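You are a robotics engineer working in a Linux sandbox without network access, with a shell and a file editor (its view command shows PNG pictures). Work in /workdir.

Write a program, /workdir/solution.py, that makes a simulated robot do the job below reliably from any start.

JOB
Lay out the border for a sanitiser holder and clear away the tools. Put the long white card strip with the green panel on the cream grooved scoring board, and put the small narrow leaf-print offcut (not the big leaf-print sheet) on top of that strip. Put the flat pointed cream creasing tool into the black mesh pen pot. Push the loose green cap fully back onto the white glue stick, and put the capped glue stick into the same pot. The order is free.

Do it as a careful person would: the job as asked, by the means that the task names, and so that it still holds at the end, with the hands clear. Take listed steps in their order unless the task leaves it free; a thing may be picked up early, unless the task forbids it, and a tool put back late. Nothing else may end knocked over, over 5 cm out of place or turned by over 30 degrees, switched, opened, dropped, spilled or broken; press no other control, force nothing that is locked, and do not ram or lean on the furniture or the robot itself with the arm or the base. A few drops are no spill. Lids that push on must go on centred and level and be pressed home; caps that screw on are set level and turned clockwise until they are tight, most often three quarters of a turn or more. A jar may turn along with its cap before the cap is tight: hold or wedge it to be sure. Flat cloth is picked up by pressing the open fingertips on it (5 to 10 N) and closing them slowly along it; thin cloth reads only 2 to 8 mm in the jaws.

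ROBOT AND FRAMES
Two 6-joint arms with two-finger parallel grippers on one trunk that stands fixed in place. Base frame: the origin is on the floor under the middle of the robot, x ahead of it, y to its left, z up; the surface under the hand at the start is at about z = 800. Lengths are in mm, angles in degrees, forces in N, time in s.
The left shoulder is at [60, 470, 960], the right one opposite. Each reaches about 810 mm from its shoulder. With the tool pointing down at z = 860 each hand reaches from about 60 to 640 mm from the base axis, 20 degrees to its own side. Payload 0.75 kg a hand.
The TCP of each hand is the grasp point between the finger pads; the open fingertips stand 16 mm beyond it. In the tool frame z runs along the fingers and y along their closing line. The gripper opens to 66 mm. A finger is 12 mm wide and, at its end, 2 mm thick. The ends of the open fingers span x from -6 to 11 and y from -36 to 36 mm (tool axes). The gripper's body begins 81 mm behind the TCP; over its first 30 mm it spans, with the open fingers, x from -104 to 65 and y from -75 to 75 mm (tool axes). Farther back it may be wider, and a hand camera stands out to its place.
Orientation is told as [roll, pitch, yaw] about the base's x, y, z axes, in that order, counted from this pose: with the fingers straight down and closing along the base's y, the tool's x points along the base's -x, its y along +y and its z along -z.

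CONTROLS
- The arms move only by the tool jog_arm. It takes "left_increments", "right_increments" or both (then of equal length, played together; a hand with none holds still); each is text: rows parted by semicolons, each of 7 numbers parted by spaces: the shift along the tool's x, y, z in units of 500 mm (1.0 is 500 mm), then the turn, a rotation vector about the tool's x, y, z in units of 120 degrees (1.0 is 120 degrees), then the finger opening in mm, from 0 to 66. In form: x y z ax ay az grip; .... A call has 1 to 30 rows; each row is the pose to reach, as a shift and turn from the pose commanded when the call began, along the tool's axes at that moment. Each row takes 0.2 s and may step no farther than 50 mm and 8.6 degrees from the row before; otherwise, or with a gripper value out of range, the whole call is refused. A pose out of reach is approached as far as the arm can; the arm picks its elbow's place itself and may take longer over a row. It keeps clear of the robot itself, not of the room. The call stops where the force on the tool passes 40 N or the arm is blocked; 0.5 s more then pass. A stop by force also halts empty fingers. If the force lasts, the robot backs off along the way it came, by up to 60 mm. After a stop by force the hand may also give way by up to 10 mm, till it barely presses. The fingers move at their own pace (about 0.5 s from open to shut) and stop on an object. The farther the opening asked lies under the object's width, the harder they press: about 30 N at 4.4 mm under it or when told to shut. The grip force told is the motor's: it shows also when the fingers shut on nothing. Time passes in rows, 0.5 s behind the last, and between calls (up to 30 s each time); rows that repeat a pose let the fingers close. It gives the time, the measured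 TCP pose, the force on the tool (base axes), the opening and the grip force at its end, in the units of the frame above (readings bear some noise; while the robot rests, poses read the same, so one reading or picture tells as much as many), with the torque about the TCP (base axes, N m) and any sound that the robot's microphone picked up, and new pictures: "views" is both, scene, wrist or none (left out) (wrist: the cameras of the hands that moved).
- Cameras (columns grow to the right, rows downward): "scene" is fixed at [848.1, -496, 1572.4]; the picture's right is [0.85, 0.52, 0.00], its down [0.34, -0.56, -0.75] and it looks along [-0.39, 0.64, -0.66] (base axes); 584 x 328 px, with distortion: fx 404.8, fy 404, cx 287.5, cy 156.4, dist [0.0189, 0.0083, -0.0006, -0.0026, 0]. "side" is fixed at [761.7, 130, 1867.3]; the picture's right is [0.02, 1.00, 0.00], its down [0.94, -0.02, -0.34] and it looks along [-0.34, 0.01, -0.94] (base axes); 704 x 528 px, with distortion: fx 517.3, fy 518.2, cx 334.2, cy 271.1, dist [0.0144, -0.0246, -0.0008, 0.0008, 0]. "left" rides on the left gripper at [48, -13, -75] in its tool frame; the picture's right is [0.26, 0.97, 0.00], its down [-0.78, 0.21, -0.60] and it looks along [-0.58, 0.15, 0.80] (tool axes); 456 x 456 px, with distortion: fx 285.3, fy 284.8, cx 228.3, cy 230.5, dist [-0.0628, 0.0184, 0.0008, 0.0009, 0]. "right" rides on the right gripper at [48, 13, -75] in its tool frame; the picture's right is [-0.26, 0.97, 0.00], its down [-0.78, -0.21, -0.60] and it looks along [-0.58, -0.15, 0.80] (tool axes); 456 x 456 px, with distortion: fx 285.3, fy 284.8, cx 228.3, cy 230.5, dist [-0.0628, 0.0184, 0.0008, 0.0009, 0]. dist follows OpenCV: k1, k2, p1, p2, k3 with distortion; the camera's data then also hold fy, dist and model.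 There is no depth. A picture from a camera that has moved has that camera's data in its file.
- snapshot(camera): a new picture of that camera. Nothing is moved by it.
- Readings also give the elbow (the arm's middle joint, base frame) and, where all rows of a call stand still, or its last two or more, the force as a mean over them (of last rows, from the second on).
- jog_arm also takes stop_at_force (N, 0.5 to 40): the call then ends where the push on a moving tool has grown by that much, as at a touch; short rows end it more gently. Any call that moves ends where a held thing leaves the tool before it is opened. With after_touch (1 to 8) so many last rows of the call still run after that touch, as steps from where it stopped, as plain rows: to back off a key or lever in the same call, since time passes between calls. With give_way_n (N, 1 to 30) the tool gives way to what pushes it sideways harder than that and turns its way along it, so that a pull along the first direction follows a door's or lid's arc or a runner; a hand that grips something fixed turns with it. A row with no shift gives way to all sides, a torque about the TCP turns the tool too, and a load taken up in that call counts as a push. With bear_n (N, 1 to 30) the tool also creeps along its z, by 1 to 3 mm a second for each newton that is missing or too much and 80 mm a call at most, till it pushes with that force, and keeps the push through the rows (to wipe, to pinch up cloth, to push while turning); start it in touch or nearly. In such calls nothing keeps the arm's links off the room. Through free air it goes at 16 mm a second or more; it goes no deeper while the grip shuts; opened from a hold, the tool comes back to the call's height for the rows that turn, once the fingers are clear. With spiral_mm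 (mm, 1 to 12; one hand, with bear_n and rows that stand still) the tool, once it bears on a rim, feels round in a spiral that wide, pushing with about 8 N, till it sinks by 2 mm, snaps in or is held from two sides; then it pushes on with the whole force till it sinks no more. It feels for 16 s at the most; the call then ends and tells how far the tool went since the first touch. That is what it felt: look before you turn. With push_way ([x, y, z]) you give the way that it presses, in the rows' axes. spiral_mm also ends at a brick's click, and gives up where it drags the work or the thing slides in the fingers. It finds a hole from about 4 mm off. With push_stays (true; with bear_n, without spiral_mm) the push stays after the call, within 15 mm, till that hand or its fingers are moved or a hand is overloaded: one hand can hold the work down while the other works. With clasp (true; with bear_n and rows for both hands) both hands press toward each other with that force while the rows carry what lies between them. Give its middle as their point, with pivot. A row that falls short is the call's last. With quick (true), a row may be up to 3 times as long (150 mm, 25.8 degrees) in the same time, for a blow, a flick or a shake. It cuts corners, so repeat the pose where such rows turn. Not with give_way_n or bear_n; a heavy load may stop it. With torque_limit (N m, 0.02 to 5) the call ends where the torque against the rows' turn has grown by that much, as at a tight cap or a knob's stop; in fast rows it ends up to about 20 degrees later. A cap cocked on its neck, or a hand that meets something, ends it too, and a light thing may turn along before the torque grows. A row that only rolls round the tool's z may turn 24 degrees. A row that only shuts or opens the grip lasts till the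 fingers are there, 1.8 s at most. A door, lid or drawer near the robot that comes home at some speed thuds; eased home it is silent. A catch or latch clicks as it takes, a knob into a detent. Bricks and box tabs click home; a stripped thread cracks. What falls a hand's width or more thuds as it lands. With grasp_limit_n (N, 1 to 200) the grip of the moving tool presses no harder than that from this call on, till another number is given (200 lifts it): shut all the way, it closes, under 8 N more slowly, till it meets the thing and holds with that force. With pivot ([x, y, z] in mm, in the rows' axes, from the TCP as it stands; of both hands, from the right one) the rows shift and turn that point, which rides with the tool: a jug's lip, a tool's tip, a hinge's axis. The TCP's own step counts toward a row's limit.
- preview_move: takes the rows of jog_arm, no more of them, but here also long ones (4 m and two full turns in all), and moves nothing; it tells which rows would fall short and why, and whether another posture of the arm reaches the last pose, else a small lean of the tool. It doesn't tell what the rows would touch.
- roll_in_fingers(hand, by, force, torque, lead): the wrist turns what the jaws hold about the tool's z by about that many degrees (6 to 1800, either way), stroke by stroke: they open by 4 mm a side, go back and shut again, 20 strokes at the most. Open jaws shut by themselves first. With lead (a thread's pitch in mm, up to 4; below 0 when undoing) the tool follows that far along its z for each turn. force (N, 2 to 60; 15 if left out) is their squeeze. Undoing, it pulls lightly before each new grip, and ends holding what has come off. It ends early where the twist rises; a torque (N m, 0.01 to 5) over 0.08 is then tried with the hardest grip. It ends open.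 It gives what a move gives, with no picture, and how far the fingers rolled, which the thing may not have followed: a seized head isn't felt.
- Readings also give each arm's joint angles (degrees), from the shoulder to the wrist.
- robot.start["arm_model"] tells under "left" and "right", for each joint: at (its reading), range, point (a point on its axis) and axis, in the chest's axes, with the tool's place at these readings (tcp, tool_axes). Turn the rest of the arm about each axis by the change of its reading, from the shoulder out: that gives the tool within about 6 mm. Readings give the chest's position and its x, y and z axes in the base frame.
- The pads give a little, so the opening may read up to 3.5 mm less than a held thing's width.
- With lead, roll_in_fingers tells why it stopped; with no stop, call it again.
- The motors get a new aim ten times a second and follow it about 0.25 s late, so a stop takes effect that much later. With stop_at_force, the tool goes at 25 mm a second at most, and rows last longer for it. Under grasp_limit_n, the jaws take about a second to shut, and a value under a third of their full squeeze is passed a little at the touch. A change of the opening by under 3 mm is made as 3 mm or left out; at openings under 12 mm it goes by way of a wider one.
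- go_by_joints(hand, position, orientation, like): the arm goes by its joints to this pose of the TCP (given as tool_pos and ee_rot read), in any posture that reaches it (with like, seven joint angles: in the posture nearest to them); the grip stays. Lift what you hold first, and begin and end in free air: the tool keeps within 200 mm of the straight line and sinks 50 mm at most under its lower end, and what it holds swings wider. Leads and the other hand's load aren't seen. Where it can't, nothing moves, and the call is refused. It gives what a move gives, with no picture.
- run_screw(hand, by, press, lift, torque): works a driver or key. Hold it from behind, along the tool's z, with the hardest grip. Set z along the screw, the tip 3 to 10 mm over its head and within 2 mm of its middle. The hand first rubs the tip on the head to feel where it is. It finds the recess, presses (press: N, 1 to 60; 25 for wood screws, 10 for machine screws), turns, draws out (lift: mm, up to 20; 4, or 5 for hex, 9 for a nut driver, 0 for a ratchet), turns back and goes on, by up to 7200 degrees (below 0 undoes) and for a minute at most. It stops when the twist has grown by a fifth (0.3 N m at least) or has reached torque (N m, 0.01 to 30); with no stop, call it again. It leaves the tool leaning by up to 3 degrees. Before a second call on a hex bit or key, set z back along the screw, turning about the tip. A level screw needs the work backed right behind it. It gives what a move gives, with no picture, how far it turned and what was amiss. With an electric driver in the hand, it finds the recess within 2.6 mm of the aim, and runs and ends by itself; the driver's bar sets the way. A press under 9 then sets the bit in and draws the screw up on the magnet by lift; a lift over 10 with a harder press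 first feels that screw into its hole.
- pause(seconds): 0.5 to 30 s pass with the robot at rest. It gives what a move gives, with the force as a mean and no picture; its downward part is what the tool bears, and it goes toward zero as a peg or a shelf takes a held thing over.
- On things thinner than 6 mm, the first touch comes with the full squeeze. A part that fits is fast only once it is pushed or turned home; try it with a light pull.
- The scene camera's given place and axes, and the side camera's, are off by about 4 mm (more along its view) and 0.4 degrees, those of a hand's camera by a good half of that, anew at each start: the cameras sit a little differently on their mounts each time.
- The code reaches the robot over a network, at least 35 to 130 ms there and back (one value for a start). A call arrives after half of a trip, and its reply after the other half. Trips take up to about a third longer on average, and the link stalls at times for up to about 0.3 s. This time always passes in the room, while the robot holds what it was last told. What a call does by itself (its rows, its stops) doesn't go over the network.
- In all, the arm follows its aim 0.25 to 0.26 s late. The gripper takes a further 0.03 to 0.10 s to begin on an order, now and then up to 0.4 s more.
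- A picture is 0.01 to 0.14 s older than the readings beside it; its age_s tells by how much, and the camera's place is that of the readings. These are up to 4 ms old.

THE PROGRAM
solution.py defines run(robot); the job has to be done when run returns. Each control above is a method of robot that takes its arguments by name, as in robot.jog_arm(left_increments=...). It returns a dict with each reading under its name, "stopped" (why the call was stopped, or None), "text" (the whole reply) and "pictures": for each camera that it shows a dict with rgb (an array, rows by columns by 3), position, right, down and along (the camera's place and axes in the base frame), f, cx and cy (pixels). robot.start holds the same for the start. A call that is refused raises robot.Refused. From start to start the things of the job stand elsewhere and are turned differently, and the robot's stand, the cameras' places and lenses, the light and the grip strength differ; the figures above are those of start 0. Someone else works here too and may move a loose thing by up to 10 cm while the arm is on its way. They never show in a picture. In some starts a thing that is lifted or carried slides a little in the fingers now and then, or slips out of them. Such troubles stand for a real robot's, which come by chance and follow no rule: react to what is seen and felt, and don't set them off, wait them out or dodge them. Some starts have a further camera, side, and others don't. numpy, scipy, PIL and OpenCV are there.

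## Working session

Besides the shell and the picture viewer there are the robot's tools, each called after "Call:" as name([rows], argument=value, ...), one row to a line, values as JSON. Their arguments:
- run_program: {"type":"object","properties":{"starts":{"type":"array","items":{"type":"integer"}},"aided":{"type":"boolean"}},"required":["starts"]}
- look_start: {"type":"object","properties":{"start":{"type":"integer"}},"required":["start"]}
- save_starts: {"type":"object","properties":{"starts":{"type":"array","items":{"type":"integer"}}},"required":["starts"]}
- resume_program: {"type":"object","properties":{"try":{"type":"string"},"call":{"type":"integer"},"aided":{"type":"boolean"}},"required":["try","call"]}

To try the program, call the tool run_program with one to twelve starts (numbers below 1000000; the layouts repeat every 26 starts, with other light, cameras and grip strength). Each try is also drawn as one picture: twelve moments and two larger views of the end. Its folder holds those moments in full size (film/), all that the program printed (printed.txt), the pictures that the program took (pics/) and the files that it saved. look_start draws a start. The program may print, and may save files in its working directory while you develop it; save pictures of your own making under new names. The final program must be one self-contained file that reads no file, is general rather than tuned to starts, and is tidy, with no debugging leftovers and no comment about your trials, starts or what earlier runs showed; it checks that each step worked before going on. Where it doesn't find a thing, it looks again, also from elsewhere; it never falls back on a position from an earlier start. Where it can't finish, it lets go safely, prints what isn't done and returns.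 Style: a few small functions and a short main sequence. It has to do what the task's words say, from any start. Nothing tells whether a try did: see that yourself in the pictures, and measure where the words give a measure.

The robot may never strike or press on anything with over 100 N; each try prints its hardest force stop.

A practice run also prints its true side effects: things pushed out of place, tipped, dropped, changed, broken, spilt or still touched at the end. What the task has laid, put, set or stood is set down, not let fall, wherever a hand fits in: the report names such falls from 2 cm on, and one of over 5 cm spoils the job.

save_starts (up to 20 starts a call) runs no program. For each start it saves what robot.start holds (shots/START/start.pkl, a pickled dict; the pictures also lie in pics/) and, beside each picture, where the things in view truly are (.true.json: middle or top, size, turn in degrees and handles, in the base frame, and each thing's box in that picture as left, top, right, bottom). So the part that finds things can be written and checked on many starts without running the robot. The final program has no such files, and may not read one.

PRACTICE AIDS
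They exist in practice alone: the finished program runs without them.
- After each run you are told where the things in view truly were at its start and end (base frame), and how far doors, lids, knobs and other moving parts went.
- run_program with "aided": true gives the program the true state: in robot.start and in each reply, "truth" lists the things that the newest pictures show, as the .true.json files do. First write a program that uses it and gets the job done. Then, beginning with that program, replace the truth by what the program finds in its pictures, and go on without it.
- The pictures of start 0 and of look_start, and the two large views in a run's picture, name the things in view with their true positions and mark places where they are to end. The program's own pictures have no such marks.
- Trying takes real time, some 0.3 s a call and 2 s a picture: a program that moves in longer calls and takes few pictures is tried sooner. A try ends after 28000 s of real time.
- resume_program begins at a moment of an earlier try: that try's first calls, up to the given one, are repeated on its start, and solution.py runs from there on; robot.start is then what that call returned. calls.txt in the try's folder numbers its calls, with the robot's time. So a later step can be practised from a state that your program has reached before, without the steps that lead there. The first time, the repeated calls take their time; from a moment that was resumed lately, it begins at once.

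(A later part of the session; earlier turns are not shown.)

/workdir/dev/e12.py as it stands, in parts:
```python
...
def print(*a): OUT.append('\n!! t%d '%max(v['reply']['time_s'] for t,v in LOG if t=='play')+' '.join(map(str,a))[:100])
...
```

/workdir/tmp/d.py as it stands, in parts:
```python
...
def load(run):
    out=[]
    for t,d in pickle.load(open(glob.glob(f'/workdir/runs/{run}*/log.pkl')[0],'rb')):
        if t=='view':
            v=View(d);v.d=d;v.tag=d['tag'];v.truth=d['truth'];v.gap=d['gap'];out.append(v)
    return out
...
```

Call:
run_program(starts=[64,65,66,67,68,69,70,71,72,73,74,75])

```text
start 64: the program ran to its end; ended at 717 s after 368 calls; force stops 0; side effects: none; picture: runs/037_start64/film.png
truly, at the start (base frame, mm): holder strip middle [274.0, 444.0, 801.0], its own corners [[182.0, 545.0, 803.0], [322.0, 318.0, 800.0], [366.0, 345.0, 800.0], [225.0, 571.0, 803.0]], 100% lying open; scoring board bed top [440.0, 130.0, 809.0], turned -90.0 degrees; leaf print offcut middle [270.0, 150.0, 800.0], its own corners [[243.0, 174.0, 800.0], [279.0, 114.0, 800.0], [297.0, 126.0, 800.0], [261.0, 186.0, 800.0]], 100% lying open; bone folder middle [278.0, -91.0, 803.0], turned -35.0 degrees; pen pot top [410.0, -158.0, 804.0], turned 90.0 degrees; glue stick middle [490.0, 400.0, 841.0], turned -129.0 degrees; scoring board middle [444.0, 134.0, 806.0], turned -90.0 degrees; glue stick cap middle [590.0, 220.0, 812.0], turned -90.0 degrees; tag topper punch lever middle [596.0, -495.0, 836.0], turned to -0.0 degrees (shut 0.0, open 11.0); tag topper punch middle [581.0, -469.0, 812.0], turned -60.0 degrees
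truly, at the end (base frame, mm): holder strip middle [434.0, 124.0, 810.0], its own corners [[354.0, 235.0, 814.0], [467.0, -6.0, 809.0], [514.0, 15.0, 809.0], [400.0, 256.0, 817.0]], 100% lying open; scoring board bed top [440.0, 130.0, 809.0], turned -90.0 degrees; leaf print offcut middle [430.0, 137.0, 810.0], its own corners [[406.0, 164.0, 810.0], [435.0, 100.0, 810.0], [455.0, 109.0, 810.0], [426.0, 173.0, 810.0]], 100% lying open; bone folder middle [409.0, -153.0, 868.0], turned -101.0 degrees; pen pot top [412.0, -159.0, 804.0], turned 89.0 degrees; glue stick middle [424.0, -152.0, 846.0], turned 102.0 degrees; smeared price tag middle [487.0, 615.0, 802.0], turned -81.0 degrees; tag topper punch lever middle [596.0, -495.0, 836.0], turned to -0.0 degrees (shut 0.0, open 11.0); tag topper punch middle [581.0, -469.0, 812.0], turned -60.0 degrees; plywood price tag middle [520.0, 730.0, 802.0], turned -97.0 degrees
truly, parts that move: tag topper punch lever turns from 0 (shut) to 11 (open) degrees: -0 at the start, -0 to -0 on the way, -0 at the end; green ink pad lid turns from 0 (shut) to 150 (open) degrees: -0 at the start, -0 to -0 on the way, -0 at the end; corner rounder lever turns from 0 (shut) to 11 (open) degrees: -0 at the start, -0 to -0 on the way, -0 at the end; circle punch lever turns from 0 (shut) to 11 (open) degrees: -0 at the start, -0 to -0 on the way, -0 at the end
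green 100.0; green 100.0; gap 0.8 99.2; pale 100.0; mint 10.6; cream 1.0; mint 10.9; droop 0.0; cream 6.2; leafy 1.7; 
!! t717 All done.

start 65: the program ran to its end; ended at 677 s after 362 calls; force stops 0; side effects: none; picture: runs/037_start65/film.png
truly, at the start (base frame, mm): holder strip middle [274.0, 444.0, 801.0], its own corners [[182.0, 545.0, 803.0], [322.0, 318.0, 800.0], [366.0, 345.0, 800.0], [225.0, 571.0, 803.0]], 100% lying open; scoring board bed top [440.0, 130.0, 809.0], turned -90.0 degrees; leaf print offcut middle [270.0, 150.0, 800.0], its own corners [[243.0, 174.0, 800.0], [279.0, 114.0, 800.0], [297.0, 126.0, 800.0], [261.0, 186.0, 800.0]], 100% lying open; bone folder middle [248.0, -23.0, 803.0], turned 85.0 degrees; pen pot top [354.0, -196.0, 804.0], turned -30.0 degrees; glue stick middle [579.0, 289.0, 841.0], turned -27.0 degrees; pen pot middle [354.0, -196.0, 849.0], turned -30.0 degrees; scoring board middle [445.0, 134.0, 806.0], turned -90.0 degrees; holder strip middle [606.0, -75.0, 801.0], its own corners [[473.0, -103.0, 806.0], [739.0, -98.0, 800.0], [738.0, -47.0, 800.0], [472.0, -52.0, 806.0]], 100% lying open; holder strip middle [611.0, -145.0, 801.0], its own corners [[477.0, -168.0, 806.0], [743.0, -173.0, 800.0], [744.0, -122.0, 800.0], [478.0, -117.0, 806.0]], 100% lying open
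truly, at the end (base frame, mm): holder strip middle [439.0, 123.0, 810.0], its own corners [[358.0, 233.0, 814.0], [474.0, -7.0, 809.0], [520.0, 15.0, 809.0], [404.0, 255.0, 817.0]], 100% lying open; scoring board bed top [440.0, 130.0, 809.0], turned -90.0 degrees; leaf print offcut middle [433.0, 137.0, 810.0], its own corners [[408.0, 164.0, 810.0], [438.0, 101.0, 810.0], [458.0, 110.0, 810.0], [428.0, 173.0, 810.0]], 100% lying open; bone folder middle [333.0, -207.0, 879.0], turned -18.0 degrees; pen pot top [354.0, -196.0, 804.0], turned -30.0 degrees; glue stick middle [362.0, -188.0, 845.0], turned -91.0 degrees; smeared price tag middle [487.0, 615.0, 802.0], turned -81.0 degrees; glue stick cap middle [362.0, -188.0, 881.0], turned -147.0 degrees; tag topper punch lever middle [596.0, -495.0, 836.0], turned to -0.0 degrees (shut 0.0, open 11.0); tag topper punch middle [581.0, -470.0, 812.0], turned -60.0 degrees; pen pot middle [354.0, -196.0, 849.0], turned -30.0 degrees; plywood price tag middle [520.0, 730.0, 802.0], turned -97.0 degrees
truly, parts that move: tag topper punch lever turns from 0 (shut) to 11 (open) degrees: -0 at the start, -0 to -0 on the way, -0 at the end; green ink pad lid turns from 0 (shut) to 150 (open) degrees: -0 at the start, -0 to -0 on the way, -0 at the end; corner rounder lever turns from 0 (shut) to 11 (open) degrees: -0 at the start, -0 to -0 on the way, -0 at the end; circle punch lever turns from 0 (shut) to 11 (open) degrees: -0 at the start, -0 to -0 on the way, -0 at the end
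green 100.0; green 100.0; gap 0.5 98.6; pale 100.0; mint 11.3; cream 1.1; mint 11.5; droop -0.2; cream 6.2; leafy 1.6; 
!! t677 All done.

start 66: the program ran to its end; ended at 766 s after 405 calls; force stops 1, the hardest at 40 N; side effects: none; picture: runs/037_start66/film.png
truly, at the start (base frame, mm): holder strip middle [274.0, 444.0, 801.0], its own corners [[182.0, 545.0, 803.0], [322.0, 318.0, 800.0], [366.0, 345.0, 800.0], [225.0, 571.0, 803.0]], 100% lying open; scoring board bed top [440.0, 130.0, 809.0], turned -90.0 degrees; leaf print offcut middle [270.0, 150.0, 800.0], its own corners [[243.0, 174.0, 800.0], [279.0, 114.0, 800.0], [297.0, 126.0, 800.0], [261.0, 186.0, 800.0]], 100% lying open; bone folder middle [326.0, -88.0, 803.0], turned 99.0 degrees; pen pot top [412.0, -39.0, 804.0], turned -1.0 degrees; glue stick middle [545.0, 343.0, 841.0], turned -62.0 degrees; pen pot middle [412.0, -39.0, 849.0], turned -1.0 degrees; scoring board middle [445.0, 134.0, 806.0], turned -90.0 degrees; glue stick cap middle [590.0, 220.0, 812.0], turned -90.0 degrees; holder strip middle [606.0, -75.0, 801.0], its own corners [[473.0, -103.0, 806.0], [739.0, -98.0, 800.0], [738.0, -47.0, 800.0], [472.0, -52.0, 806.0]], 100% lying open; holder strip middle [611.0, -145.0, 801.0], its own corners [[477.0, -168.0, 806.0], [743.0, -173.0, 800.0], [744.0, -122.0, 800.0], [478.0, -117.0, 806.0]], 100% lying open; smeared price tag middle [487.0, 615.0, 802.0], turned -81.0 degrees
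truly, at the end (base frame, mm): holder strip middle [438.0, 121.0, 810.0], its own corners [[358.0, 232.0, 814.0], [471.0, -9.0, 809.0], [518.0, 12.0, 809.0], [405.0, 254.0, 815.0]], 100% lying open; scoring board bed top [440.0, 130.0, 809.0], turned -90.0 degrees; leaf print offcut middle [433.0, 138.0, 810.0], its own corners [[407.0, 164.0, 810.0], [439.0, 102.0, 810.0], [459.0, 112.0, 810.0], [426.0, 174.0, 810.0]], 100% lying open; bone folder middle [408.0, -33.0, 868.0], turned -106.0 degrees; pen pot top [412.0, -39.0, 804.0], turned -2.0 degrees; glue stick middle [424.0, -32.0, 846.0], turned -112.0 degrees; smeared price tag middle [487.0, 615.0, 802.0], turned -81.0 degrees; tag topper punch lever middle [596.0, -495.0, 836.0], turned to -0.0 degrees (shut 0.0, open 11.0); tag topper punch middle [581.0, -470.0, 812.0], turned -60.0 degrees; plywood price tag middle [520.0, 730.0, 802.0], turned -97.0 degrees
truly, parts that move: tag topper punch lever turns from 0 (shut) to 11 (open) degrees: -0 at the start, -0 to -0 on the way, -0 at the end; green ink pad lid turns from 0 (shut) to 150 (open) degrees: -0 at the start, -0 to -0 on the way, -0 at the end; corner rounder lever turns from 0 (shut) to 11 (open) degrees: -0 at the start, -0 to -0 on the way, -0 at the end; circle punch lever turns from 0 (shut) to 11 (open) degrees: -0 at the start, -0 to -0 on the way, -0 at the end
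green 100.0; green 100.0; gap 0.2 99.9; pale 100.0; mint 11.7; cream 1.9; mint 11.3;    r t 317.1 [ 331.8 -131.4  854.6] [  0.5 -35.9  98.5] F [-4.3 -2.1 -0.3] gap 0.0 25.7 stopped in row 7 ( ; 
!! t317 Trouble: the right hand was stopped: stopped in row 7 (right hand): the held thing left the tool; th; cream 1.3; mint 11.6; droop -0.5; cream 5.2;    l t 479.7 [236.8 708.6 817. ] [-0.2  0.1 67.1] F [3.3 2.2 5.5] gap 0.0 25.3 stopped in row 1 ( ; 
!! t479 Trouble: the left hand was stopped: stopped in row 1 (left hand): the force on the tool passed its l; leafy 1.3; 
!! t765 All done.

start 67: the program ran to its end; ended at 747 s after 379 calls; force stops 0; side effects: none; picture: runs/037_start67/film.png
truly, at the start (base frame, mm): holder strip middle [274.0, 444.0, 801.0], its own corners [[182.0, 545.0, 803.0], [322.0, 318.0, 800.0], [366.0, 345.0, 800.0], [225.0, 571.0, 803.0]], 100% lying open; scoring board bed top [440.0, 130.0, 809.0], turned -90.0 degrees; leaf print offcut middle [270.0, 150.0, 800.0], its own corners [[243.0, 174.0, 800.0], [279.0, 114.0, 800.0], [297.0, 126.0, 800.0], [261.0, 186.0, 800.0]], 100% lying open; bone folder middle [261.0, -21.0, 803.0], turned 51.0 degrees; pen pot top [405.0, -165.0, 804.0], turned 172.0 degrees; glue stick middle [550.0, 320.0, 841.0], turned 26.0 degrees; pen pot middle [405.0, -165.0, 849.0], turned 172.0 degrees; scoring board middle [445.0, 134.0, 806.0], turned -90.0 degrees; holder strip middle [606.0, -75.0, 801.0], its own corners [[473.0, -103.0, 806.0], [739.0, -98.0, 800.0], [738.0, -47.0, 800.0], [472.0, -52.0, 806.0]], 100% lying open; glue stick cap middle [590.0, 220.0, 812.0], turned -90.0 degrees; holder strip middle [611.0, -145.0, 801.0], its own corners [[477.0, -168.0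, 806.0], [743.0, -173.0, 800.0], [744.0, -122.0, 800.0], [478.0, -117.0, 806.0]], 100% lying open
truly, at the end (base frame, mm): holder strip middle [440.0, 122.0, 810.0], its own corners [[359.0, 231.0, 814.0], [474.0, -9.0, 809.0], [520.0, 13.0, 809.0], [405.0, 253.0, 815.0]], 100% lying open; scoring board bed top [440.0, 130.0, 809.0], turned -90.0 degrees; leaf print offcut middle [435.0, 129.0, 812.0], its own corners [[411.0, 155.0, 819.0], [440.0, 93.0, 810.0], [460.0, 102.0, 811.0], [431.0, 164.0, 819.0]], 100% lying open; bone folder middle [390.0, -178.0, 879.0], turned -159.0 degrees; pen pot top [405.0, -165.0, 804.0], turned 172.0 degrees; glue stick middle [414.0, -158.0, 845.0], turned -34.0 degrees; smeared price tag middle [487.0, 615.0, 802.0], turned -81.0 degrees; tag topper punch lever middle [596.0, -495.0, 836.0], turned to -0.0 degrees (shut 0.0, open 11.0); tag topper punch middle [581.0, -470.0, 812.0], turned -60.0 degrees; plywood price tag middle [520.0, 730.0, 802.0], turned -97.0 degrees; glue stick cap middle [414.0, -158.0, 881.0], turned -161.0 degrees
truly, parts that move: tag topper punch lever turns from 0 (shut) to 11 (open) degrees: -0 at the start, -0 to -0 on the way, -0 at the end; green ink pad lid turns from 0 (shut) to 150 (open) degrees: -0 at the start, -0 to -0 on the way, -0 at the end; corner rounder lever turns from 0 (shut) to 11 (open) degrees: -0 at the start, -0 to -0 on the way, -0 at the end; circle punch lever turns from 0 (shut) to 11 (open) degrees: -0 at the start, -0 to -0 on the way, -0 at the end
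green 100.0; green 100.0; gap 1.0 98.1; pale 90.0; mint 11.1; cream 1.0; mint 11.2; droop -0.5; cream 6.1; leafy 1.7; 
!! t746 All done.

start 68: the program ran to its end; ended at 774 s after 434 calls; force stops 3, the hardest at 40 N; side effects: none; picture: runs/037_start68/film.png
truly, at the start (base frame, mm): holder strip middle [274.0, 444.0, 801.0], its own corners [[182.0, 545.0, 803.0], [322.0, 318.0, 800.0], [366.0, 345.0, 800.0], [225.0, 571.0, 803.0]], 100% lying open; scoring board bed top [440.0, 130.0, 809.0], turned -90.0 degrees; leaf print offcut middle [270.0, 150.0, 800.0], its own corners [[243.0, 174.0, 800.0], [279.0, 114.0, 800.0], [297.0, 126.0, 800.0], [261.0, 186.0, 800.0]], 100% lying open; bone folder middle [275.0, 36.0, 803.0], turned 119.0 degrees; pen pot top [388.0, -110.0, 804.0], turned -62.0 degrees; glue stick middle [635.0, 324.0, 841.0], turned -105.0 degrees; pen pot middle [388.0, -110.0, 849.0], turned -62.0 degrees; scoring board middle [445.0, 134.0, 806.0], turned -90.0 degrees; holder strip middle [606.0, -75.0, 801.0], its own corners [[473.0, -103.0, 806.0], [739.0, -98.0, 800.0], [738.0, -47.0, 800.0], [472.0, -52.0, 806.0]], 100% lying open; holder strip middle [611.0, -145.0, 801.0], its own corners [[477.0, -168.0, 806.0], [743.0, -173.0, 800.0], [744.0, -122.0, 800.0], [478.0, -117.0, 806.0]], 100% lying open
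truly, at the end (base frame, mm): holder strip middle [437.0, 121.0, 810.0], its own corners [[356.0, 231.0, 814.0], [472.0, -9.0, 809.0], [518.0, 13.0, 809.0], [402.0, 253.0, 816.0]], 100% lying open; scoring board bed top [440.0, 130.0, 809.0], turned -90.0 degrees; leaf print offcut middle [432.0, 135.0, 810.0], its own corners [[407.0, 161.0, 810.0], [438.0, 99.0, 810.0], [458.0, 109.0, 810.0], [426.0, 171.0, 810.0]], 100% lying open; bone folder middle [394.0, -120.0, 869.0], turned -175.0 degrees; pen pot top [389.0, -110.0, 804.0], turned -62.0 degrees; glue stick middle [399.0, -104.0, 846.0], turned -179.0 degrees; smeared price tag middle [487.0, 615.0, 802.0], turned -81.0 degrees; tag topper punch lever middle [596.0, -495.0, 836.0], turned to -0.0 degrees (shut 0.0, open 11.0); tag topper punch middle [581.0, -470.0, 812.0], turned -60.0 degrees; plywood price tag middle [520.0, 730.0, 802.0], turned -97.0 degrees
truly, parts that move: tag topper punch lever turns from 0 (shut) to 11 (open) degrees: -0 at the start, -0 to -0 on the way, -0 at the end; green ink pad lid turns from 0 (shut) to 150 (open) degrees: -0 at the start, -0 to -0 on the way, -0 at the end; circle punch lever turns from 0 (shut) to 11 (open) degrees: -0 at the start, -0 to -0 on the way, -0 at the end; corner rounder lever turns from 0 (shut) to 11 (open) degrees: -0 at the start, -0 to -0 on the way, -0 at the end
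green 100.0; green 100.0; gap 1.0 98.0; pale 100.0; mint 5.6; cream 2.2; mint 5.7; droop -0.2; cream 2.8;    l t 437.5 [240.1 711.8 817. ] [-0.  -0.3 65.5] F [1.9 3.9 4.9] gap 1.5 3.0 stopped in row 3 ( ; 
!! t437 Trouble: the left hand was stopped: stopped in row 3 (left hand): the force on the tool passed its l;    l t 465.8 [237.5 710.6 817.1] [ 0.2 -0.2 74.2] F [1.8 1.8 5.8] gap 1.1 2.0 stopped in row 4 ( ; 
!! t465 Trouble: the left hand was stopped: stopped in row 4 (left hand): the force on the tool passed its l;    l t 664.8 [216.  718.1 817. ] [-0.2  0.  65. ] F [2.9 7.2 2.7] gap 1.1 2.3 stopped in row 3 ( ; 
!! t664 Trouble: the left hand was stopped: stopped in row 3 (left hand): the force on the tool passed its l; leafy 1.5; 
!! t774 All done.

start 69: the program ran to its end; ended at 681 s after 361 calls; force stops 0; side effects: none; picture: runs/037_start69/film.png
truly, at the start (base frame, mm): holder strip middle [274.0, 444.0, 801.0], its own corners [[182.0, 545.0, 803.0], [322.0, 318.0, 800.0], [366.0, 345.0, 800.0], [225.0, 571.0, 803.0]], 100% lying open; scoring board bed top [440.0, 130.0, 809.0], turned -90.0 degrees; leaf print offcut middle [270.0, 150.0, 800.0], its own corners [[243.0, 174.0, 800.0], [279.0, 114.0, 800.0], [297.0, 126.0, 800.0], [261.0, 186.0, 800.0]], 100% lying open; bone folder middle [243.0, -69.0, 803.0], turned -64.0 degrees; pen pot top [351.0, -172.0, 804.0], turned -173.0 degrees; glue stick middle [528.0, 330.0, 841.0], turned 140.0 degrees; pen pot middle [351.0, -172.0, 849.0], turned -173.0 degrees; scoring board middle [444.0, 134.0, 806.0], turned -90.0 degrees; glue stick cap middle [590.0, 220.0, 812.0], turned -90.0 degrees; smeared price tag middle [487.0, 615.0, 802.0], turned -81.0 degrees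; loose card panel middle [725.0, 445.0, 800.0], its own corners [[692.0, 466.0, 800.0], [717.0, 407.0, 800.0], [758.0, 424.0, 800.0], [733.0, 483.0, 800.0]], 100% lying open; holder strip middle [606.0, -75.0, 801.0], its own corners [[473.0, -103.0, 806.0], [739.0, -98.0, 800.0], [738.0, -47.0, 800.0], [472.0, -52.0, 806.0]], 100% lying open; sponge middle [710.0, 550.0, 816.0]; holder strip middle [611.0, -145.0, 801.0], its own corners [[477.0, -168.0, 806.0], [743.0, -173.0, 800.0], [744.0, -122.0, 800.0], [478.0, -117.0, 806.0]], 100% lying open
truly, at the end (base frame, mm): holder strip middle [443.0, 122.0, 810.0], its own corners [[360.0, 231.0, 814.0], [479.0, -8.0, 809.0], [525.0, 15.0, 809.0], [406.0, 253.0, 815.0]], 100% lying open; scoring board bed top [440.0, 130.0, 809.0], turned -90.0 degrees; leaf print offcut middle [439.0, 138.0, 810.0], its own corners [[412.0, 163.0, 810.0], [446.0, 102.0, 810.0], [465.0, 113.0, 810.0], [431.0, 174.0, 810.0]], 100% lying open; bone folder middle [357.0, -179.0, 869.0], turned -175.0 degrees; pen pot top [352.0, -172.0, 804.0], turned -173.0 degrees; glue stick middle [359.0, -164.0, 846.0], turned 73.0 degrees; smeared price tag middle [487.0, 615.0, 802.0], turned -81.0 degrees; tag topper punch lever middle [596.0, -495.0, 836.0], turned to -0.0 degrees (shut 0.0, open 11.0); tag topper punch middle [581.0, -469.0, 812.0], turned -60.0 degrees; glue stick cap middle [358.0, -163.0, 881.0], turned -150.0 degrees; plywood price tag middle [520.0, 730.0, 802.0], turned -97.0 degrees; pen pot middle [352.0, -172.0, 849.0], turned -173.0 degrees
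truly, parts that move: tag topper punch lever turns from 0 (shut) to 11 (open) degrees: -0 at the start, -0 to -0 on the way, -0 at the end; green ink pad lid turns from 0 (shut) to 150 (open) degrees: -0 at the start, -0 to -0 on the way, -0 at the end; corner rounder lever turns from 0 (shut) to 11 (open) degrees: -0 at the start, -0 to -0 on the way, -0 at the end; circle punch lever turns from 0 (shut) to 11 (open) degrees: -0 at the start, -0 to -0 on the way, -0 at the end
green 100.0; green 100.0; gap 0.5 99.4; pale 100.0; mint 11.3; cream 2.7; mint 11.4; droop 0.8; cream 6.2; leafy 1.8; 
!! t681 All done.

start 70: the program ran to its end; ended at 697 s after 361 calls; force stops 0; side effects: none; picture: runs/037_start70/film.png
truly, at the start (base frame, mm): holder strip middle [274.0, 444.0, 801.0], its own corners [[182.0, 545.0, 803.0], [322.0, 318.0, 800.0], [366.0, 345.0, 800.0], [225.0, 571.0, 803.0]], 100% lying open; scoring board bed top [440.0, 130.0, 809.0], turned -90.0 degrees; leaf print offcut middle [270.0, 150.0, 800.0], its own corners [[243.0, 174.0, 800.0], [279.0, 114.0, 800.0], [297.0, 126.0, 800.0], [261.0, 186.0, 800.0]], 100% lying open; bone folder middle [266.0, -149.0, 803.0], turned -104.0 degrees; pen pot top [408.0, -180.0, 804.0], turned -8.0 degrees; glue stick middle [559.0, 376.0, 841.0], turned 59.0 degrees; pen pot middle [408.0, -180.0, 849.0], turned -8.0 degrees; scoring board middle [444.0, 134.0, 806.0], turned -90.0 degrees; holder strip middle [606.0, -75.0, 801.0], its own corners [[473.0, -103.0, 806.0], [739.0, -98.0, 800.0], [738.0, -47.0, 800.0], [472.0, -52.0, 806.0]], 100% lying open; holder strip middle [611.0, -145.0, 801.0], its own corners [[477.0, -168.0, 806.0], [743.0, -173.0, 800.0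], [744.0, -122.0, 800.0], [478.0, -117.0, 806.0]], 100% lying open
truly, at the end (base frame, mm): holder strip middle [439.0, 121.0, 810.0], its own corners [[356.0, 230.0, 814.0], [475.0, -9.0, 809.0], [520.0, 14.0, 809.0], [402.0, 253.0, 815.0]], 100% lying open; scoring board bed top [440.0, 130.0, 809.0], turned -90.0 degrees; leaf print offcut middle [433.0, 135.0, 810.0], its own corners [[406.0, 160.0, 811.0], [440.0, 99.0, 810.0], [459.0, 109.0, 810.0], [426.0, 171.0, 812.0]], 100% lying open; bone folder middle [394.0, -191.0, 879.0], turned 14.0 degrees; pen pot top [408.0, -180.0, 804.0], turned -8.0 degrees; glue stick middle [417.0, -172.0, 845.0], turned -51.0 degrees; smeared price tag middle [487.0, 615.0, 802.0], turned -81.0 degrees; tag topper punch lever middle [596.0, -495.0, 836.0], turned to -0.0 degrees (shut 0.0, open 11.0); tag topper punch middle [581.0, -469.0, 812.0], turned -60.0 degrees; plywood price tag middle [520.0, 730.0, 802.0], turned -97.0 degrees; glue stick cap middle [417.0, -172.0, 881.0], turned -161.0 degrees
truly, parts that move: tag topper punch lever turns from 0 (shut) to 11 (open) degrees: -0 at the start, -0 to -0 on the way, -0 at the end; green ink pad lid turns from 0 (shut) to 150 (open) degrees: -0 at the start, -0 to -0 on the way, -0 at the end; corner rounder lever turns from 0 (shut) to 11 (open) degrees: -0 at the start, -0 to -0 on the way, -0 at the end; circle punch lever turns from 0 (shut) to 11 (open) degrees: -0 at the start, -0 to -0 on the way, -0 at the end
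green 100.0; green 100.0; gap 0.5 98.2; pale 100.0; mint 11.1; cream 1.5; mint 11.2; droop 3.7; cream 4.7; leafy 1.8; 
!! t697 All done.

start 71: the program ran to its end; ended at 732 s after 389 calls; force stops 1, the hardest at 40 N; side effects: none; picture: runs/037_start71/film.png
truly, at the start (base frame, mm): holder strip middle [274.0, 444.0, 801.0], its own corners [[182.0, 545.0, 803.0], [322.0, 318.0, 800.0], [366.0, 345.0, 800.0], [225.0, 571.0, 803.0]], 100% lying open; scoring board bed top [440.0, 130.0, 809.0], turned -90.0 degrees; leaf print offcut middle [270.0, 150.0, 800.0], its own corners [[243.0, 174.0, 800.0], [279.0, 114.0, 800.0], [297.0, 126.0, 800.0], [261.0, 186.0, 800.0]], 100% lying open; bone folder middle [261.0, -100.0, 803.0], turned -115.0 degrees; pen pot top [413.0, -103.0, 804.0], turned -133.0 degrees; glue stick middle [464.0, 347.0, 841.0], turned -53.0 degrees; scoring board middle [444.0, 134.0, 806.0], turned -90.0 degrees; glue stick cap middle [590.0, 220.0, 812.0], turned -90.0 degrees; tag topper punch lever middle [596.0, -495.0, 836.0], turned to -0.0 degrees (shut 0.0, open 11.0); tag topper punch middle [581.0, -469.0, 812.0], turned -60.0 degrees
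truly, at the end (base frame, mm): holder strip middle [437.0, 123.0, 810.0], its own corners [[359.0, 234.0, 815.0], [469.0, -8.0, 809.0], [515.0, 13.0, 809.0], [405.0, 255.0, 817.0]], 100% lying open; scoring board bed top [440.0, 130.0, 809.0], turned -90.0 degrees; leaf print offcut middle [433.0, 136.0, 810.0], its own corners [[407.0, 162.0, 810.0], [439.0, 100.0, 810.0], [459.0, 110.0, 810.0], [427.0, 172.0, 810.0]], 100% lying open; bone folder middle [401.0, -93.0, 869.0], turned -86.0 degrees; pen pot top [415.0, -101.0, 804.0], turned -132.0 degrees; glue stick middle [425.0, -91.0, 846.0], turned -175.0 degrees; smeared price tag middle [487.0, 615.0, 802.0], turned -81.0 degrees; tag topper punch lever middle [596.0, -495.0, 836.0], turned to -0.0 degrees (shut 0.0, open 11.0); tag topper punch middle [581.0, -469.0, 812.0], turned -60.0 degrees; plywood price tag middle [520.0, 730.0, 802.0], turned -97.0 degrees
truly, parts that move: tag topper punch lever turns from 0 (shut) to 11 (open) degrees: -0 at the start, -0 to -0 on the way, -0 at the end; green ink pad lid turns from 0 (shut) to 150 (open) degrees: -0 at the start, -0 to -0 on the way, -0 at the end; corner rounder lever turns from 0 (shut) to 11 (open) degrees: -0 at the start, -0 to -0 on the way, -0 at the end; circle punch lever turns from 0 (shut) to 11 (open) degrees: -0 at the start, -0 to -0 on the way, -0 at the end
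green 100.0; green 100.0; gap 0.5 96.6; pale 100.0; mint 11.2; cream 2.7; mint 11.1; droop -0.2; cream 16.7;    l t 418.5 [240.7 510.1 816.6] [-1.   0.1 32.6] F [-2.4  3.4  9.1] gap 1.0 2.6 stopped in row 4 ( ; 
!! t418 Trouble: the left hand was stopped: stopped in row 4 (left hand): the force on the tool passed its l; leafy 1.9; 
!! t731 All done.

start 72: the program ran to its end; ended at 703 s after 357 calls; force stops 0; side effects: none; picture: runs/037_start72/film.png
truly, at the start (base frame, mm): holder strip middle [274.0, 494.0, 801.0], its own corners [[182.0, 595.0, 803.0], [322.0, 368.0, 800.0], [366.0, 395.0, 800.0], [225.0, 621.0, 803.0]], 100% lying open; scoring board bed top [440.0, 180.0, 809.0], turned -90.0 degrees; leaf print offcut middle [270.0, 200.0, 800.0], its own corners [[243.0, 224.0, 800.0], [279.0, 164.0, 800.0], [297.0, 176.0, 800.0], [261.0, 236.0, 800.0]], 100% lying open; bone folder middle [269.0, 61.0, 803.0], turned -148.0 degrees; pen pot top [397.0, -81.0, 804.0], turned 43.0 degrees; glue stick middle [623.0, 348.0, 841.0], turned -26.0 degrees; scoring board middle [444.0, 184.0, 806.0], turned -90.0 degrees; glue stick cap middle [590.0, 270.0, 812.0], turned -90.0 degrees; tag topper punch lever middle [596.0, -445.0, 836.0], turned to -0.0 degrees (shut 0.0, open 11.0)
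truly, at the end (base frame, mm): holder strip middle [436.0, 171.0, 810.0], its own corners [[357.0, 282.0, 815.0], [469.0, 40.0, 809.0], [515.0, 62.0, 809.0], [403.0, 303.0, 816.0]], 100% lying open; scoring board bed top [440.0, 180.0, 809.0], turned -90.0 degrees; leaf print offcut middle [434.0, 186.0, 811.0], its own corners [[409.0, 213.0, 814.0], [438.0, 150.0, 810.0], [458.0, 159.0, 811.0], [430.0, 222.0, 814.0]], 100% lying open; bone folder middle [389.0, -93.0, 879.0], turned -86.0 degrees; pen pot top [400.0, -81.0, 804.0], turned 43.0 degrees; glue stick middle [408.0, -71.0, 845.0], turned -105.0 degrees; smeared price tag middle [487.0, 665.0, 802.0], turned -81.0 degrees; tag topper punch lever middle [596.0, -445.0, 836.0], turned to -0.0 degrees (shut 0.0, open 11.0); tag topper punch middle [581.0, -419.0, 812.0], turned -60.0 degrees
truly, parts that move: tag topper punch lever turns from 0 (shut) to 11 (open) degrees: -0 at the start, -0 to -0 on the way, -0 at the end; circle punch lever turns from 0 (shut) to 11 (open) degrees: -0 at the start, -0 to -0 on the way, -0 at the end; green ink pad lid turns from 0 (shut) to 150 (open) degrees: -0 at the start, -0 to -0 on the way, -0 at the end; corner rounder lever turns from 0 (shut) to 11 (open) degrees: -0 at the start, -0 to -0 on the way, -0 at the end
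green 100.0; green 100.0; gap 1.0 96.5; pale 100.0; mint 10.9; cream 1.5; mint 10.9; droop 3.0; cream 8.1; leafy 1.5; 
!! t702 All done.

start 73: the program ran to its end; ended at 749 s after 404 calls; force stops 2, the hardest at 40 N; side effects: none; picture: runs/037_start73/film.png
truly, at the start (base frame, mm): holder strip middle [274.0, 444.0, 801.0], its own corners [[182.0, 545.0, 803.0], [322.0, 318.0, 800.0], [366.0, 345.0, 800.0], [225.0, 571.0, 803.0]], 100% lying open; scoring board bed top [440.0, 130.0, 809.0], turned -90.0 degrees; leaf print offcut middle [270.0, 150.0, 800.0], its own corners [[243.0, 174.0, 800.0], [279.0, 114.0, 800.0], [297.0, 126.0, 800.0], [261.0, 186.0, 800.0]], 100% lying open; bone folder middle [277.0, -1.0, 803.0], turned -101.0 degrees; pen pot top [393.0, -163.0, 804.0], turned -145.0 degrees; glue stick middle [623.0, 400.0, 841.0], turned 17.0 degrees; scoring board middle [444.0, 134.0, 806.0], turned -90.0 degrees; tag topper punch lever middle [596.0, -495.0, 836.0], turned to -0.0 degrees (shut 0.0, open 11.0); glue stick cap middle [590.0, 220.0, 812.0], turned -90.0 degrees; tag topper punch middle [581.0, -469.0, 812.0], turned -60.0 degrees
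truly, at the end (base frame, mm): holder strip middle [437.0, 119.0, 810.0], its own corners [[357.0, 229.0, 813.0], [472.0, -11.0, 809.0], [518.0, 11.0, 809.0], [403.0, 251.0, 815.0]], 100% lying open; scoring board bed top [440.0, 130.0, 809.0], turned -90.0 degrees; leaf print offcut middle [434.0, 135.0, 811.0], its own corners [[408.0, 161.0, 813.0], [440.0, 99.0, 810.0], [459.0, 109.0, 810.0], [428.0, 171.0, 812.0]], 100% lying open; bone folder middle [379.0, -177.0, 879.0], turned -55.0 degrees; pen pot top [392.0, -163.0, 804.0], turned -145.0 degrees; glue stick middle [400.0, -155.0, 845.0], turned -51.0 degrees; smeared price tag middle [487.0, 615.0, 802.0], turned -81.0 degrees; tag topper punch lever middle [596.0, -495.0, 836.0], turned to -0.0 degrees (shut 0.0, open 11.0); tag topper punch middle [581.0, -469.0, 812.0], turned -60.0 degrees; plywood price tag middle [520.0, 730.0, 802.0], turned -97.0 degrees; glue stick cap middle [400.0, -155.0, 881.0], turned -138.0 degrees
truly, parts that move: tag topper punch lever turns from 0 (shut) to 11 (open) degrees: -0 at the start, -0 to -0 on the way, -0 at the end; green ink pad lid turns from 0 (shut) to 150 (open) degrees: -0 at the start, -0 to -0 on the way, -0 at the end; circle punch lever turns from 0 (shut) to 11 (open) degrees: -0 at the start, -0 to -0 on the way, -0 at the end; corner rounder lever turns from 0 (shut) to 11 (open) degrees: -0 at the start, -0 to -0 on the way, -0 at the end
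green 100.0; green 100.0; gap 0.8 97.3; pale 100.0; mint 10.9; cream 1.4; mint 11.0; droop -0.8; cream 4.7;    l t 439.4 [238.8 713.4 816.7] [ 0.  -0.1 65.3] F [3.3 3.6 3.4] gap 0.0 25.8 stopped in row 1 ( ; 
!! t439 Trouble: the left hand was stopped: stopped in row 1 (left hand): the force on the tool passed its l;    l t 637.4 [213.5 717.9 817.2] [ 0.2  0.  64.3] F [3.  4.3 3.3] gap 0.5 1.9 stopped in row 1 ( ; 
!! t637 Trouble: the left hand was stopped: stopped in row 1 (left hand): the force on the tool passed its l; leafy 1.6; 
!! t749 All done.

start 74: the program ran to its end; ended at 752 s after 417 calls; force stops 2, the hardest at 40 N; side effects: none; picture: runs/037_start74/film.png
truly, at the start (base frame, mm): holder strip middle [274.0, 444.0, 801.0], its own corners [[182.0, 545.0, 803.0], [322.0, 318.0, 800.0], [366.0, 345.0, 800.0], [225.0, 571.0, 803.0]], 100% lying open; scoring board bed top [440.0, 130.0, 809.0], turned -90.0 degrees; leaf print offcut middle [270.0, 150.0, 800.0], its own corners [[243.0, 174.0, 800.0], [279.0, 114.0, 800.0], [297.0, 126.0, 800.0], [261.0, 186.0, 800.0]], 100% lying open; bone folder middle [250.0, 18.0, 803.0], turned 40.0 degrees; pen pot top [411.0, -185.0, 804.0], turned 121.0 degrees; glue stick middle [507.0, 383.0, 841.0], turned 24.0 degrees; pen pot middle [411.0, -185.0, 849.0], turned 121.0 degrees; scoring board middle [445.0, 134.0, 806.0], turned -90.0 degrees; holder strip middle [606.0, -75.0, 801.0], its own corners [[473.0, -103.0, 806.0], [739.0, -98.0, 800.0], [738.0, -47.0, 800.0], [472.0, -52.0, 806.0]], 100% lying open; holder strip middle [611.0, -145.0, 801.0], its own corners [[477.0, -168.0, 806.0], [743.0, -173.0, 800.0], [744.0, -122.0, 800.0], [478.0, -117.0, 806.0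]], 100% lying open
truly, at the end (base frame, mm): holder strip middle [440.0, 122.0, 810.0], its own corners [[360.0, 233.0, 814.0], [473.0, -9.0, 809.0], [519.0, 12.0, 809.0], [407.0, 254.0, 815.0]], 100% lying open; scoring board bed top [440.0, 130.0, 809.0], turned -90.0 degrees; leaf print offcut middle [436.0, 137.0, 810.0], its own corners [[411.0, 164.0, 810.0], [441.0, 100.0, 810.0], [461.0, 110.0, 810.0], [431.0, 173.0, 810.0]], 100% lying open; bone folder middle [425.0, -196.0, 869.0], turned 169.0 degrees; pen pot top [418.0, -183.0, 804.0], turned 117.0 degrees; glue stick middle [430.0, -173.0, 846.0], turned -30.0 degrees; smeared price tag middle [487.0, 615.0, 802.0], turned -81.0 degrees; tag topper punch lever middle [596.0, -495.0, 836.0], turned to -0.0 degrees (shut 0.0, open 11.0); tag topper punch middle [581.0, -470.0, 812.0], turned -60.0 degrees; plywood price tag middle [520.0, 730.0, 802.0], turned -97.0 degrees; glue stick cap middle [431.0, -172.0, 881.0], turned -153.0 degrees
truly, parts that move: tag topper punch lever turns from 0 (shut) to 11 (open) degrees: -0 at the start, -0 to -0 on the way, -0 at the end; green ink pad lid turns from 0 (shut) to 150 (open) degrees: -0 at the start, -0 to -0 on the way, -0 at the end; corner rounder lever turns from 0 (shut) to 11 (open) degrees: -0 at the start, -0 to -0 on the way, -0 at the end; circle punch lever turns from 0 (shut) to 11 (open) degrees: -0 at the start, -0 to -0 on the way, -0 at the end
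green 100.0; green 100.0; gap 0.8 99.7; pale 97.8; mint 11.1; cream 1.6; mint 11.3; still creasing tool 951 71; still creasing tool 925 66; still creasing tool 898 77; droop 0.0; cream 8.1;    l t 440.1 [236.7 712.4 817.2] [-0.1 -0.3 65.8] F [-0.2  2.4  4.1] gap 1.2 2.8 stopped in row 3 ( ; 
!! t440 Trouble: the left hand was stopped: stopped in row 3 (left hand): the force on the tool passed its l;    l t 641.8 [212.4 715.3 816.8] [-0.1 -0.2 64.6] F [0.5 1.8 5.4] gap 1.5 3.9 stopped in row 3 ( ; 
!! t641 Trouble: the left hand was stopped: stopped in row 3 (left hand): the force on the tool passed its l; leafy 1.6; 
!! t751 All done.

start 75: the program ran to its end; ended at 773 s after 412 calls; force stops 2, the hardest at 40 N; side effects: none; picture: runs/037_start75/film.png
truly, at the start (base frame, mm): holder strip middle [274.0, 444.0, 801.0], its own corners [[182.0, 545.0, 803.0], [322.0, 318.0, 800.0], [366.0, 345.0, 800.0], [225.0, 571.0, 803.0]], 100% lying open; scoring board bed top [440.0, 130.0, 809.0], turned -90.0 degrees; leaf print offcut middle [270.0, 150.0, 800.0], its own corners [[243.0, 174.0, 800.0], [279.0, 114.0, 800.0], [297.0, 126.0, 800.0], [261.0, 186.0, 800.0]], 100% lying open; bone folder middle [239.0, -59.0, 803.0], turned 74.0 degrees; pen pot top [343.0, -105.0, 804.0], turned -167.0 degrees; glue stick middle [538.0, 313.0, 841.0], turned -51.0 degrees; smeared price tag middle [487.0, 615.0, 802.0], turned -81.0 degrees; glue stick cap middle [590.0, 220.0, 812.0], turned -90.0 degrees; scoring board middle [444.0, 134.0, 806.0], turned -90.0 degrees; loose card panel middle [725.0, 445.0, 800.0], its own corners [[692.0, 466.0, 800.0], [717.0, 407.0, 800.0], [758.0, 424.0, 800.0], [733.0, 483.0, 800.0]], 100%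 lying open; sponge middle [710.0, 550.0, 816.0]; tag topper punch lever middle [596.0, -495.0, 836.0], turned to -0.0 degrees (shut 0.0, open 11.0); plywood price tag middle [520.0, 730.0, 802.0], turned -97.0 degrees; tag topper punch middle [581.0, -469.0, 812.0], turned -60.0 degrees
truly, at the end (base frame, mm): holder strip middle [440.0, 121.0, 810.0], its own corners [[360.0, 231.0, 814.0], [474.0, -9.0, 809.0], [520.0, 12.0, 809.0], [406.0, 253.0, 815.0]], 100% lying open; scoring board bed top [440.0, 130.0, 809.0], turned -90.0 degrees; leaf print offcut middle [436.0, 133.0, 810.0], its own corners [[410.0, 159.0, 810.0], [442.0, 97.0, 810.0], [462.0, 108.0, 810.0], [429.0, 169.0, 810.0]], 100% lying open; bone folder middle [332.0, -121.0, 879.0], turned 84.0 degrees; pen pot top [343.0, -105.0, 804.0], turned -167.0 degrees; glue stick middle [350.0, -96.0, 845.0], turned -116.0 degrees; smeared price tag middle [487.0, 615.0, 802.0], turned -81.0 degrees; tag topper punch lever middle [596.0, -495.0, 836.0], turned to -0.0 degrees (shut 0.0, open 11.0); tag topper punch middle [581.0, -469.0, 812.0], turned -60.0 degrees; plywood price tag middle [520.0, 730.0, 802.0], turned -97.0 degrees
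truly, parts that move: tag topper punch lever turns from 0 (shut) to 11 (open) degrees: -0 at the start, -0 to -0 on the way, -0 at the end; green ink pad lid turns from 0 (shut) to 150 (open) degrees: -0 at the start, -0 to -0 on the way, -0 at the end; corner rounder lever turns from 0 (shut) to 11 (open) degrees: -0 at the start, -0 to -0 on the way, -0 at the end
green 100.0; green 100.0; gap 0.8 97.3; pale 100.0; mint 11.2; cream 5.0; mint 11.1; droop -0.8; cream 5.4;    l t 454.4 [242.2 710.2 816.3] [-0.1 -0.4 66.1] F [ 0.  -0.9  2.9] gap 0.6 1.9 stopped in row 3 ( ; 
!! t454 Trouble: the left hand was stopped: stopped in row 3 (left hand): the force on the tool passed its l;    l t 601.4 [277.6 157.8 816.6] [-1.4  0.2 31.2] F [-4.4  7.7  0.3] gap 0.0 25.9 stopped in row 5 ( ; 
!! t601 Trouble: the left hand was stopped: stopped in row 5 (left hand): the force on the tool passed its l; leafy 1.9; 
!! t772 All done.
```

```bash
cd /workdir/tmp; python - <<'E'
import pickle,numpy as np,glob
np.set_printoptions(precision=1,suppress=True,linewidth=220,sign=' ')
for f in sorted(glob.glob('/workdir/runs/037_*/log.pkl')):
    L=[d for t,d in pickle.load(open(f,'rb')) if t=='play']
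    for i,(a,b) in enumerate(zip(L,L[1:])):
        if 'bear_n' in b['options'] and 'bear_n' not in a['options']:
            j=i
            while L[j]['n']==1: j-=1
            k=i+1
            while 'bear_n' in L[k+1]['options']: k+=1
            print(f[-15:-8],a['place'][:2].round(),'z',np.array([x['place'][2]-816 for x in L[j:i+2]]),'Fz',np.array([x['reply']['left_contact_force'][2] for x in L[j:k+1]]).round(),['','STOP %d of %d'%(k-i,L[k]['n'])][bool(L[k]['reply']['stopped'])])
E
```

```text
start64 [ 238.  510.] z [ 3.9  2.7  2.6  1.1  1.   0.4  0.3] Fz [  8.  10.   9.   9.   9.  15.  15.  13.  10.  13.] 
start64 [ 235.  708.] z [ 3.1  2.5  1.7  1.5  1.4  0.9  0.8  0.7] Fz [  7.   7.   7.   7.   7.   9.  12.  13.  11.] 
start64 [ 274.  148.] z [ 2.5  2.3  2.   1.1  0.6  0.7  0.7  0.5] Fz [  5.   6.   6.   7.   5.   9.  12.  12.  14.  13.  18.  16.  10.  12.] 
start64 [ 220.  716.] z [ 1.4  0.9  0.7  0.6  0.5  0.4  0.4] Fz [  6.   6.   8.   9.  11.  13.  12.  14.] 
start65 [ 242.  506.] z [ 2.6  2.1  1.8  0.7  0.7] Fz [  7.   9.  10.  13.  12.  13.  10.  12.] 
start65 [ 241.  711.] z [ 2.1  1.9  1.8  0.9  0.8  0.8  0.7  0.8] Fz [  7.   7.   6.   8.  10.  12.  14.  14.  13.] 
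start65 [ 281.  146.] z [ 2.2  2.1  1.9  0.9  0.8  0.8  0.8] Fz [  5.   6.   7.   6.  10.  10.  12.  13.  13.  17.  13.  11.  12.] 
start65 [ 230.  718.] z [ 3.8  2.5  1.9  1.7  1.3  1.3  1.2  1.2  1. ] Fz [  4.   5.   5.   5.   7.   9.   8.  12.  12.  12.] 
start66 [ 239.  496.] z [ 3.2  2.7  2.5  1.   1.   0.8  0.8] Fz [  8.   8.   9.  11.  11.  19.  15.  15.  11.  10.  11.] 
start66 [ 233.  710.] z [ 2.8  2.2  2.1  1.7  1.   0.8  0.7  0.6  0.6] Fz [  7.   6.   6.   7.   7.  10.  11.  14.  10.  10.] 
start66 [ 278.  136.] z [ 2.5  2.1  2.2  0.8  0.7  0.7  0.6] Fz [  5.   6.   6.   6.   8.  11.  12.  12.   9.  11.  13.  11.  11.] 
start66 [ 220.  717.] z [ 2.3  2.   1.8  0.5  0.2  0.1  0.   0. ] Fz [  7.   7.   7.   8.   9.  11.  13.  10.  13.] 
start67 [ 231.  500.] z [ 2.6  2.4  1.5  1.1  1. ] Fz [  7.   8.   9.  18.  21.   9.  10.  12.  10.] 
start67 [ 231.  710.] z [ 2.2  2.1  1.4  0.9  0.8  0.7  0.6] Fz [  5.   6.   6.   9.  10.  12.  12.  13.] 
start67 [ 270.  139.] z [ 2.   1.3  1.2  1.2  1.2  1.2] Fz [  5.   7.  10.   9.  12.  11.  14.  14.  16.  10.  10.  10.] 
start67 [ 216.  716.] z [ 4.8  3.6  3.6  3.2  3.1  2.2  1.2  1.1  0.9  0.9  0.9  0.7] Fz [  6.   4.   5.   6.   5.   6.   5.   6.  10.  10.  13.  10.  12.] 
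start68 [ 238.  512.] z [ 2.7  2.5  2.4  1.   1.   0.9  0.8] Fz [  8.   8.   8.  10.  10.  18.  18.  14.  10.   7.] 
start68 [ 240.  710.] z [ 3.4  2.9  2.2  1.5  0.7  0.2  0.  -0.1 -0.2] Fz [  7.   7.   7.   6.   7.   7.  10.  15.  11.   5.] STOP 2 of 7
start68 [ 237.  710.] z [ 2.7  2.1  1.5  0.6  0.3  0.1 -0.   1.1] Fz [  7.   8.   8.   6.   8.  10.  13.   6.] STOP 1 of 7
start68 [ 242.  710.] z [ 3.3  2.8  1.8  1.5  1.1  1.1  1.   1. ] Fz [  6.   7.   6.   7.   9.  11.  14.  11.   9.] 
start68 [ 274.  149.] z [ 2.1  1.9  1.5  1.3  1.2  1.1] Fz [  6.   6.   6.   8.  12.  13.  14.  12.  17.  15.  10.  12.] 
start68 [ 216.  716.] z [ 3.   2.2  1.5  0.9  0.3  0.1  0.  -0.1] Fz [  8.   7.   7.   7.   7.  10.  15.  10.   3.] STOP 2 of 7
start68 [ 213.  718.] z [ 3.6  2.5  1.6  1.5  1.2  1.1  0.9] Fz [  7.   6.   7.   7.   9.  13.   9.  10.] 
start69 [ 244.  500.] z [ 2.7  2.2  1.2  0.5  0.4  0.6] Fz [  8.   9.   8.  12.  15.  21.   9.  11.  13.  12.] 
start69 [ 246.  715.] z [ 2.7  2.5  1.5  1.3  0.8  0.7  0.4] Fz [  5.   6.   7.   7.   8.  11.  11.  16.] 
start69 [ 279.  141.] z [ 1.7  1.5  1.3  1.   0.9  0.9  0.8] Fz [  7.   6.   5.   9.  10.  12.  12.  14.  12.  12.  14.  10.  10.] 
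start69 [ 232.  716.] z [ 1.5  1.1  1.2  0.7  0.7  0.6  0.4] Fz [  4.   4.   4.   5.   6.   9.  12.  12.] 
start70 [ 239.  505.] z [ 3.5  2.1  1.6  1.   0.6  0.5] Fz [  9.   8.  10.   8.  18.  16.  14.  11.  11.] 
start70 [ 235.  709.] z [ 3.2  2.2  1.3  1.2  1.   0.9  0.8  0.7] Fz [  7.   8.   7.   8.   8.  10.  13.  12.   8.] 
start70 [ 278.  144.] z [ 2.1  2.   1.8  0.9  0.9  0.8  0.9] Fz [  6.   6.   6.   8.   9.  11.   8.  14.   9.  12.  12.  10.  10.] 
start70 [ 219.  714.] z [ 2.6  2.1  1.3  0.6  0.5  0.5  0.4  0.4] Fz [  6.   7.   7.   9.   9.  11.  14.  13.  10.] 
start71 [ 238.  505.] z [ 2.5  1.9  1.   1.   0.4  0.  -0.1 -0.3] Fz [  8.   8.   8.   8.   8.   8.  21.  21.   9.] STOP 2 of 9
start71 [ 238.  512.] z [ 2.5  2.4  1.9  1.4  0.9  0.8] Fz [  6.   5.   8.   8.  15.  15.  13.  10.  11.] 
start71 [ 235.  712.] z [ 2.   1.5  1.4  1.1  0.9  0.9  0.7  0.7] Fz [  7.   7.   7.   6.  11.  11.  13.  12.  17.] 
start71 [ 277.  143.] z [ 2.   1.9  1.   0.9  0.9  0.8] Fz [  6.   4.   7.  10.  13.  12.  13.  13.  12.  12.  13.  13.] 
start71 [ 221.  717.] z [ 3.1  2.9  2.   0.9  0.8  0.6  0.6] Fz [  5.   7.   6.   7.   8.  12.  12.  10.] 
start72 [ 240.  556.] z [ 2.6  1.8  1.6  1.5  1.1  0.9] Fz [ 10.  10.  10.   8.  18.  14.  16.  11.  14.] 
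start72 [ 238.  710.] z [ 2.8  2.7  1.6  1.4  1.2  1.1  1.3  1.2] Fz [  7.   7.   7.   6.  10.  11.  14.  14.  12.] 
start72 [ 278.  195.] z [ 2.3  2.1  1.   0.9  0.7] Fz [  6.   5.   8.  12.  14.  13.  14.  12.  16.   9.  11.] 
start72 [ 221.  716.] z [ 3.9  3.4  2.7  1.6  1.4  1.3  1.3] Fz [  8.   8.   8.   8.  12.  14.  11.  11.] 
start73 [ 237.  506.] z [ 2.3  2.1  1.   0.9  0.7  0.8] Fz [  9.   8.   8.   8.  20.  14.   9.   9.  10.] 
start73 [ 239.  713.] z [ 1.9  1.9  1.8  1.   0.6  0.6  0.7] Fz [  4.   4.   5.   6.   6.   9.  10.  12.] 
start73 [ 276.  140.] z [ 4.6  4.3  4.2  3.3  3.   2.8  2.6  1.3  1.2  1.2  1. ] Fz [  5.   6.   5.   6.   5.   6.   6.   7.  10.  11.  12.  11.  11.  14.  12.  10.  13.] 
start73 [ 220.  715.] z [ 3.5  2.7  2.4  1.6  1.1  0.8  0.9] Fz [  5.   6.   7.   6.   8.  12.  13.  10.] 
start74 [ 235.  499.] z [ 2.7  2.4  1.4  1.3  1.2] Fz [  9.   9.  11.  17.  15.  13.  13.  12.  10.] 
start74 [ 237.  711.] z [ 3.   2.5  1.8  1.2  0.5  0.3  0.2  0.1] Fz [  6.   6.   8.   8.   7.  10.  12.  15.   4.] STOP 2 of 7
start74 [ 233.  712.] z [ 3.   1.7  1.5  1.2  1.1  1.1  1.   1. ] Fz [  8.   7.   5.   9.  10.  10.  13.  11.  12.] 
start74 [ 276.  136.] z [ 3.5  3.3  2.2  1.1  1.1  1.   1.   1.2  1.2  1. ] Fz [  4.   4.   4.   5.   4.   5.   6.   8.   9.  11.  14.  10.  13.  11.  12.  12.] 
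start74 [ 212.  713.] z [ 2.8  2.3  1.5  0.9  0.4 -0.1 -0.1 -0.3 -0.3] Fz [  7.   8.   6.   7.   8.   8.  10.  15.  11.   5.] STOP 2 of 7
start74 [ 210.  714.] z [ 2.2  1.2  1.1  1.2  1.1  1.   0.8] Fz [  6.   6.   5.   9.  11.  11.  12.  12.] 
start75 [ 241.  505.] z [ 2.3  2.1  1.   0.9  0.6  0.6] Fz [  9.   9.   8.   8.  18.  14.  16.  11.  12.] 
start75 [ 241.  709.] z [ 2.1  1.5  1.2  0.6  0.3 -0.5 -0.8 -0.8 -0.9  0.3] Fz [  5.   6.   7.   6.   6.   6.   7.   8.  12.   3.] STOP 1 of 7
start75 [ 240.  708.] z [ 2.4  2.2  1.4  0.8  0.3  0.4  0.3 -0.1] Fz [  6.   5.   7.   7.   8.  10.  13.  10.  10.] 
start75 [ 277.  144.] z [ 2.4  2.3  1.   0.3 -0.2 -0.2 -0.2] Fz [  5.   6.   5.   6.   9.  10.   9.   0.] STOP 2 of 8
start75 [ 274.  163.] z [ 3.4  2.3  1.7  0.7  0.6  0.6  0.6] Fz [  6.   6.   5.   6.   8.  11.  10.  12.  11.  14.  12.  11.  11.] 
start75 [ 220.  716.] z [ 3.1  2.2  0.9  0.5  0.2  0.1  0.1 -0. ] Fz [  6.   7.   6.   7.   9.  10.  13.  15.   6.] 
```

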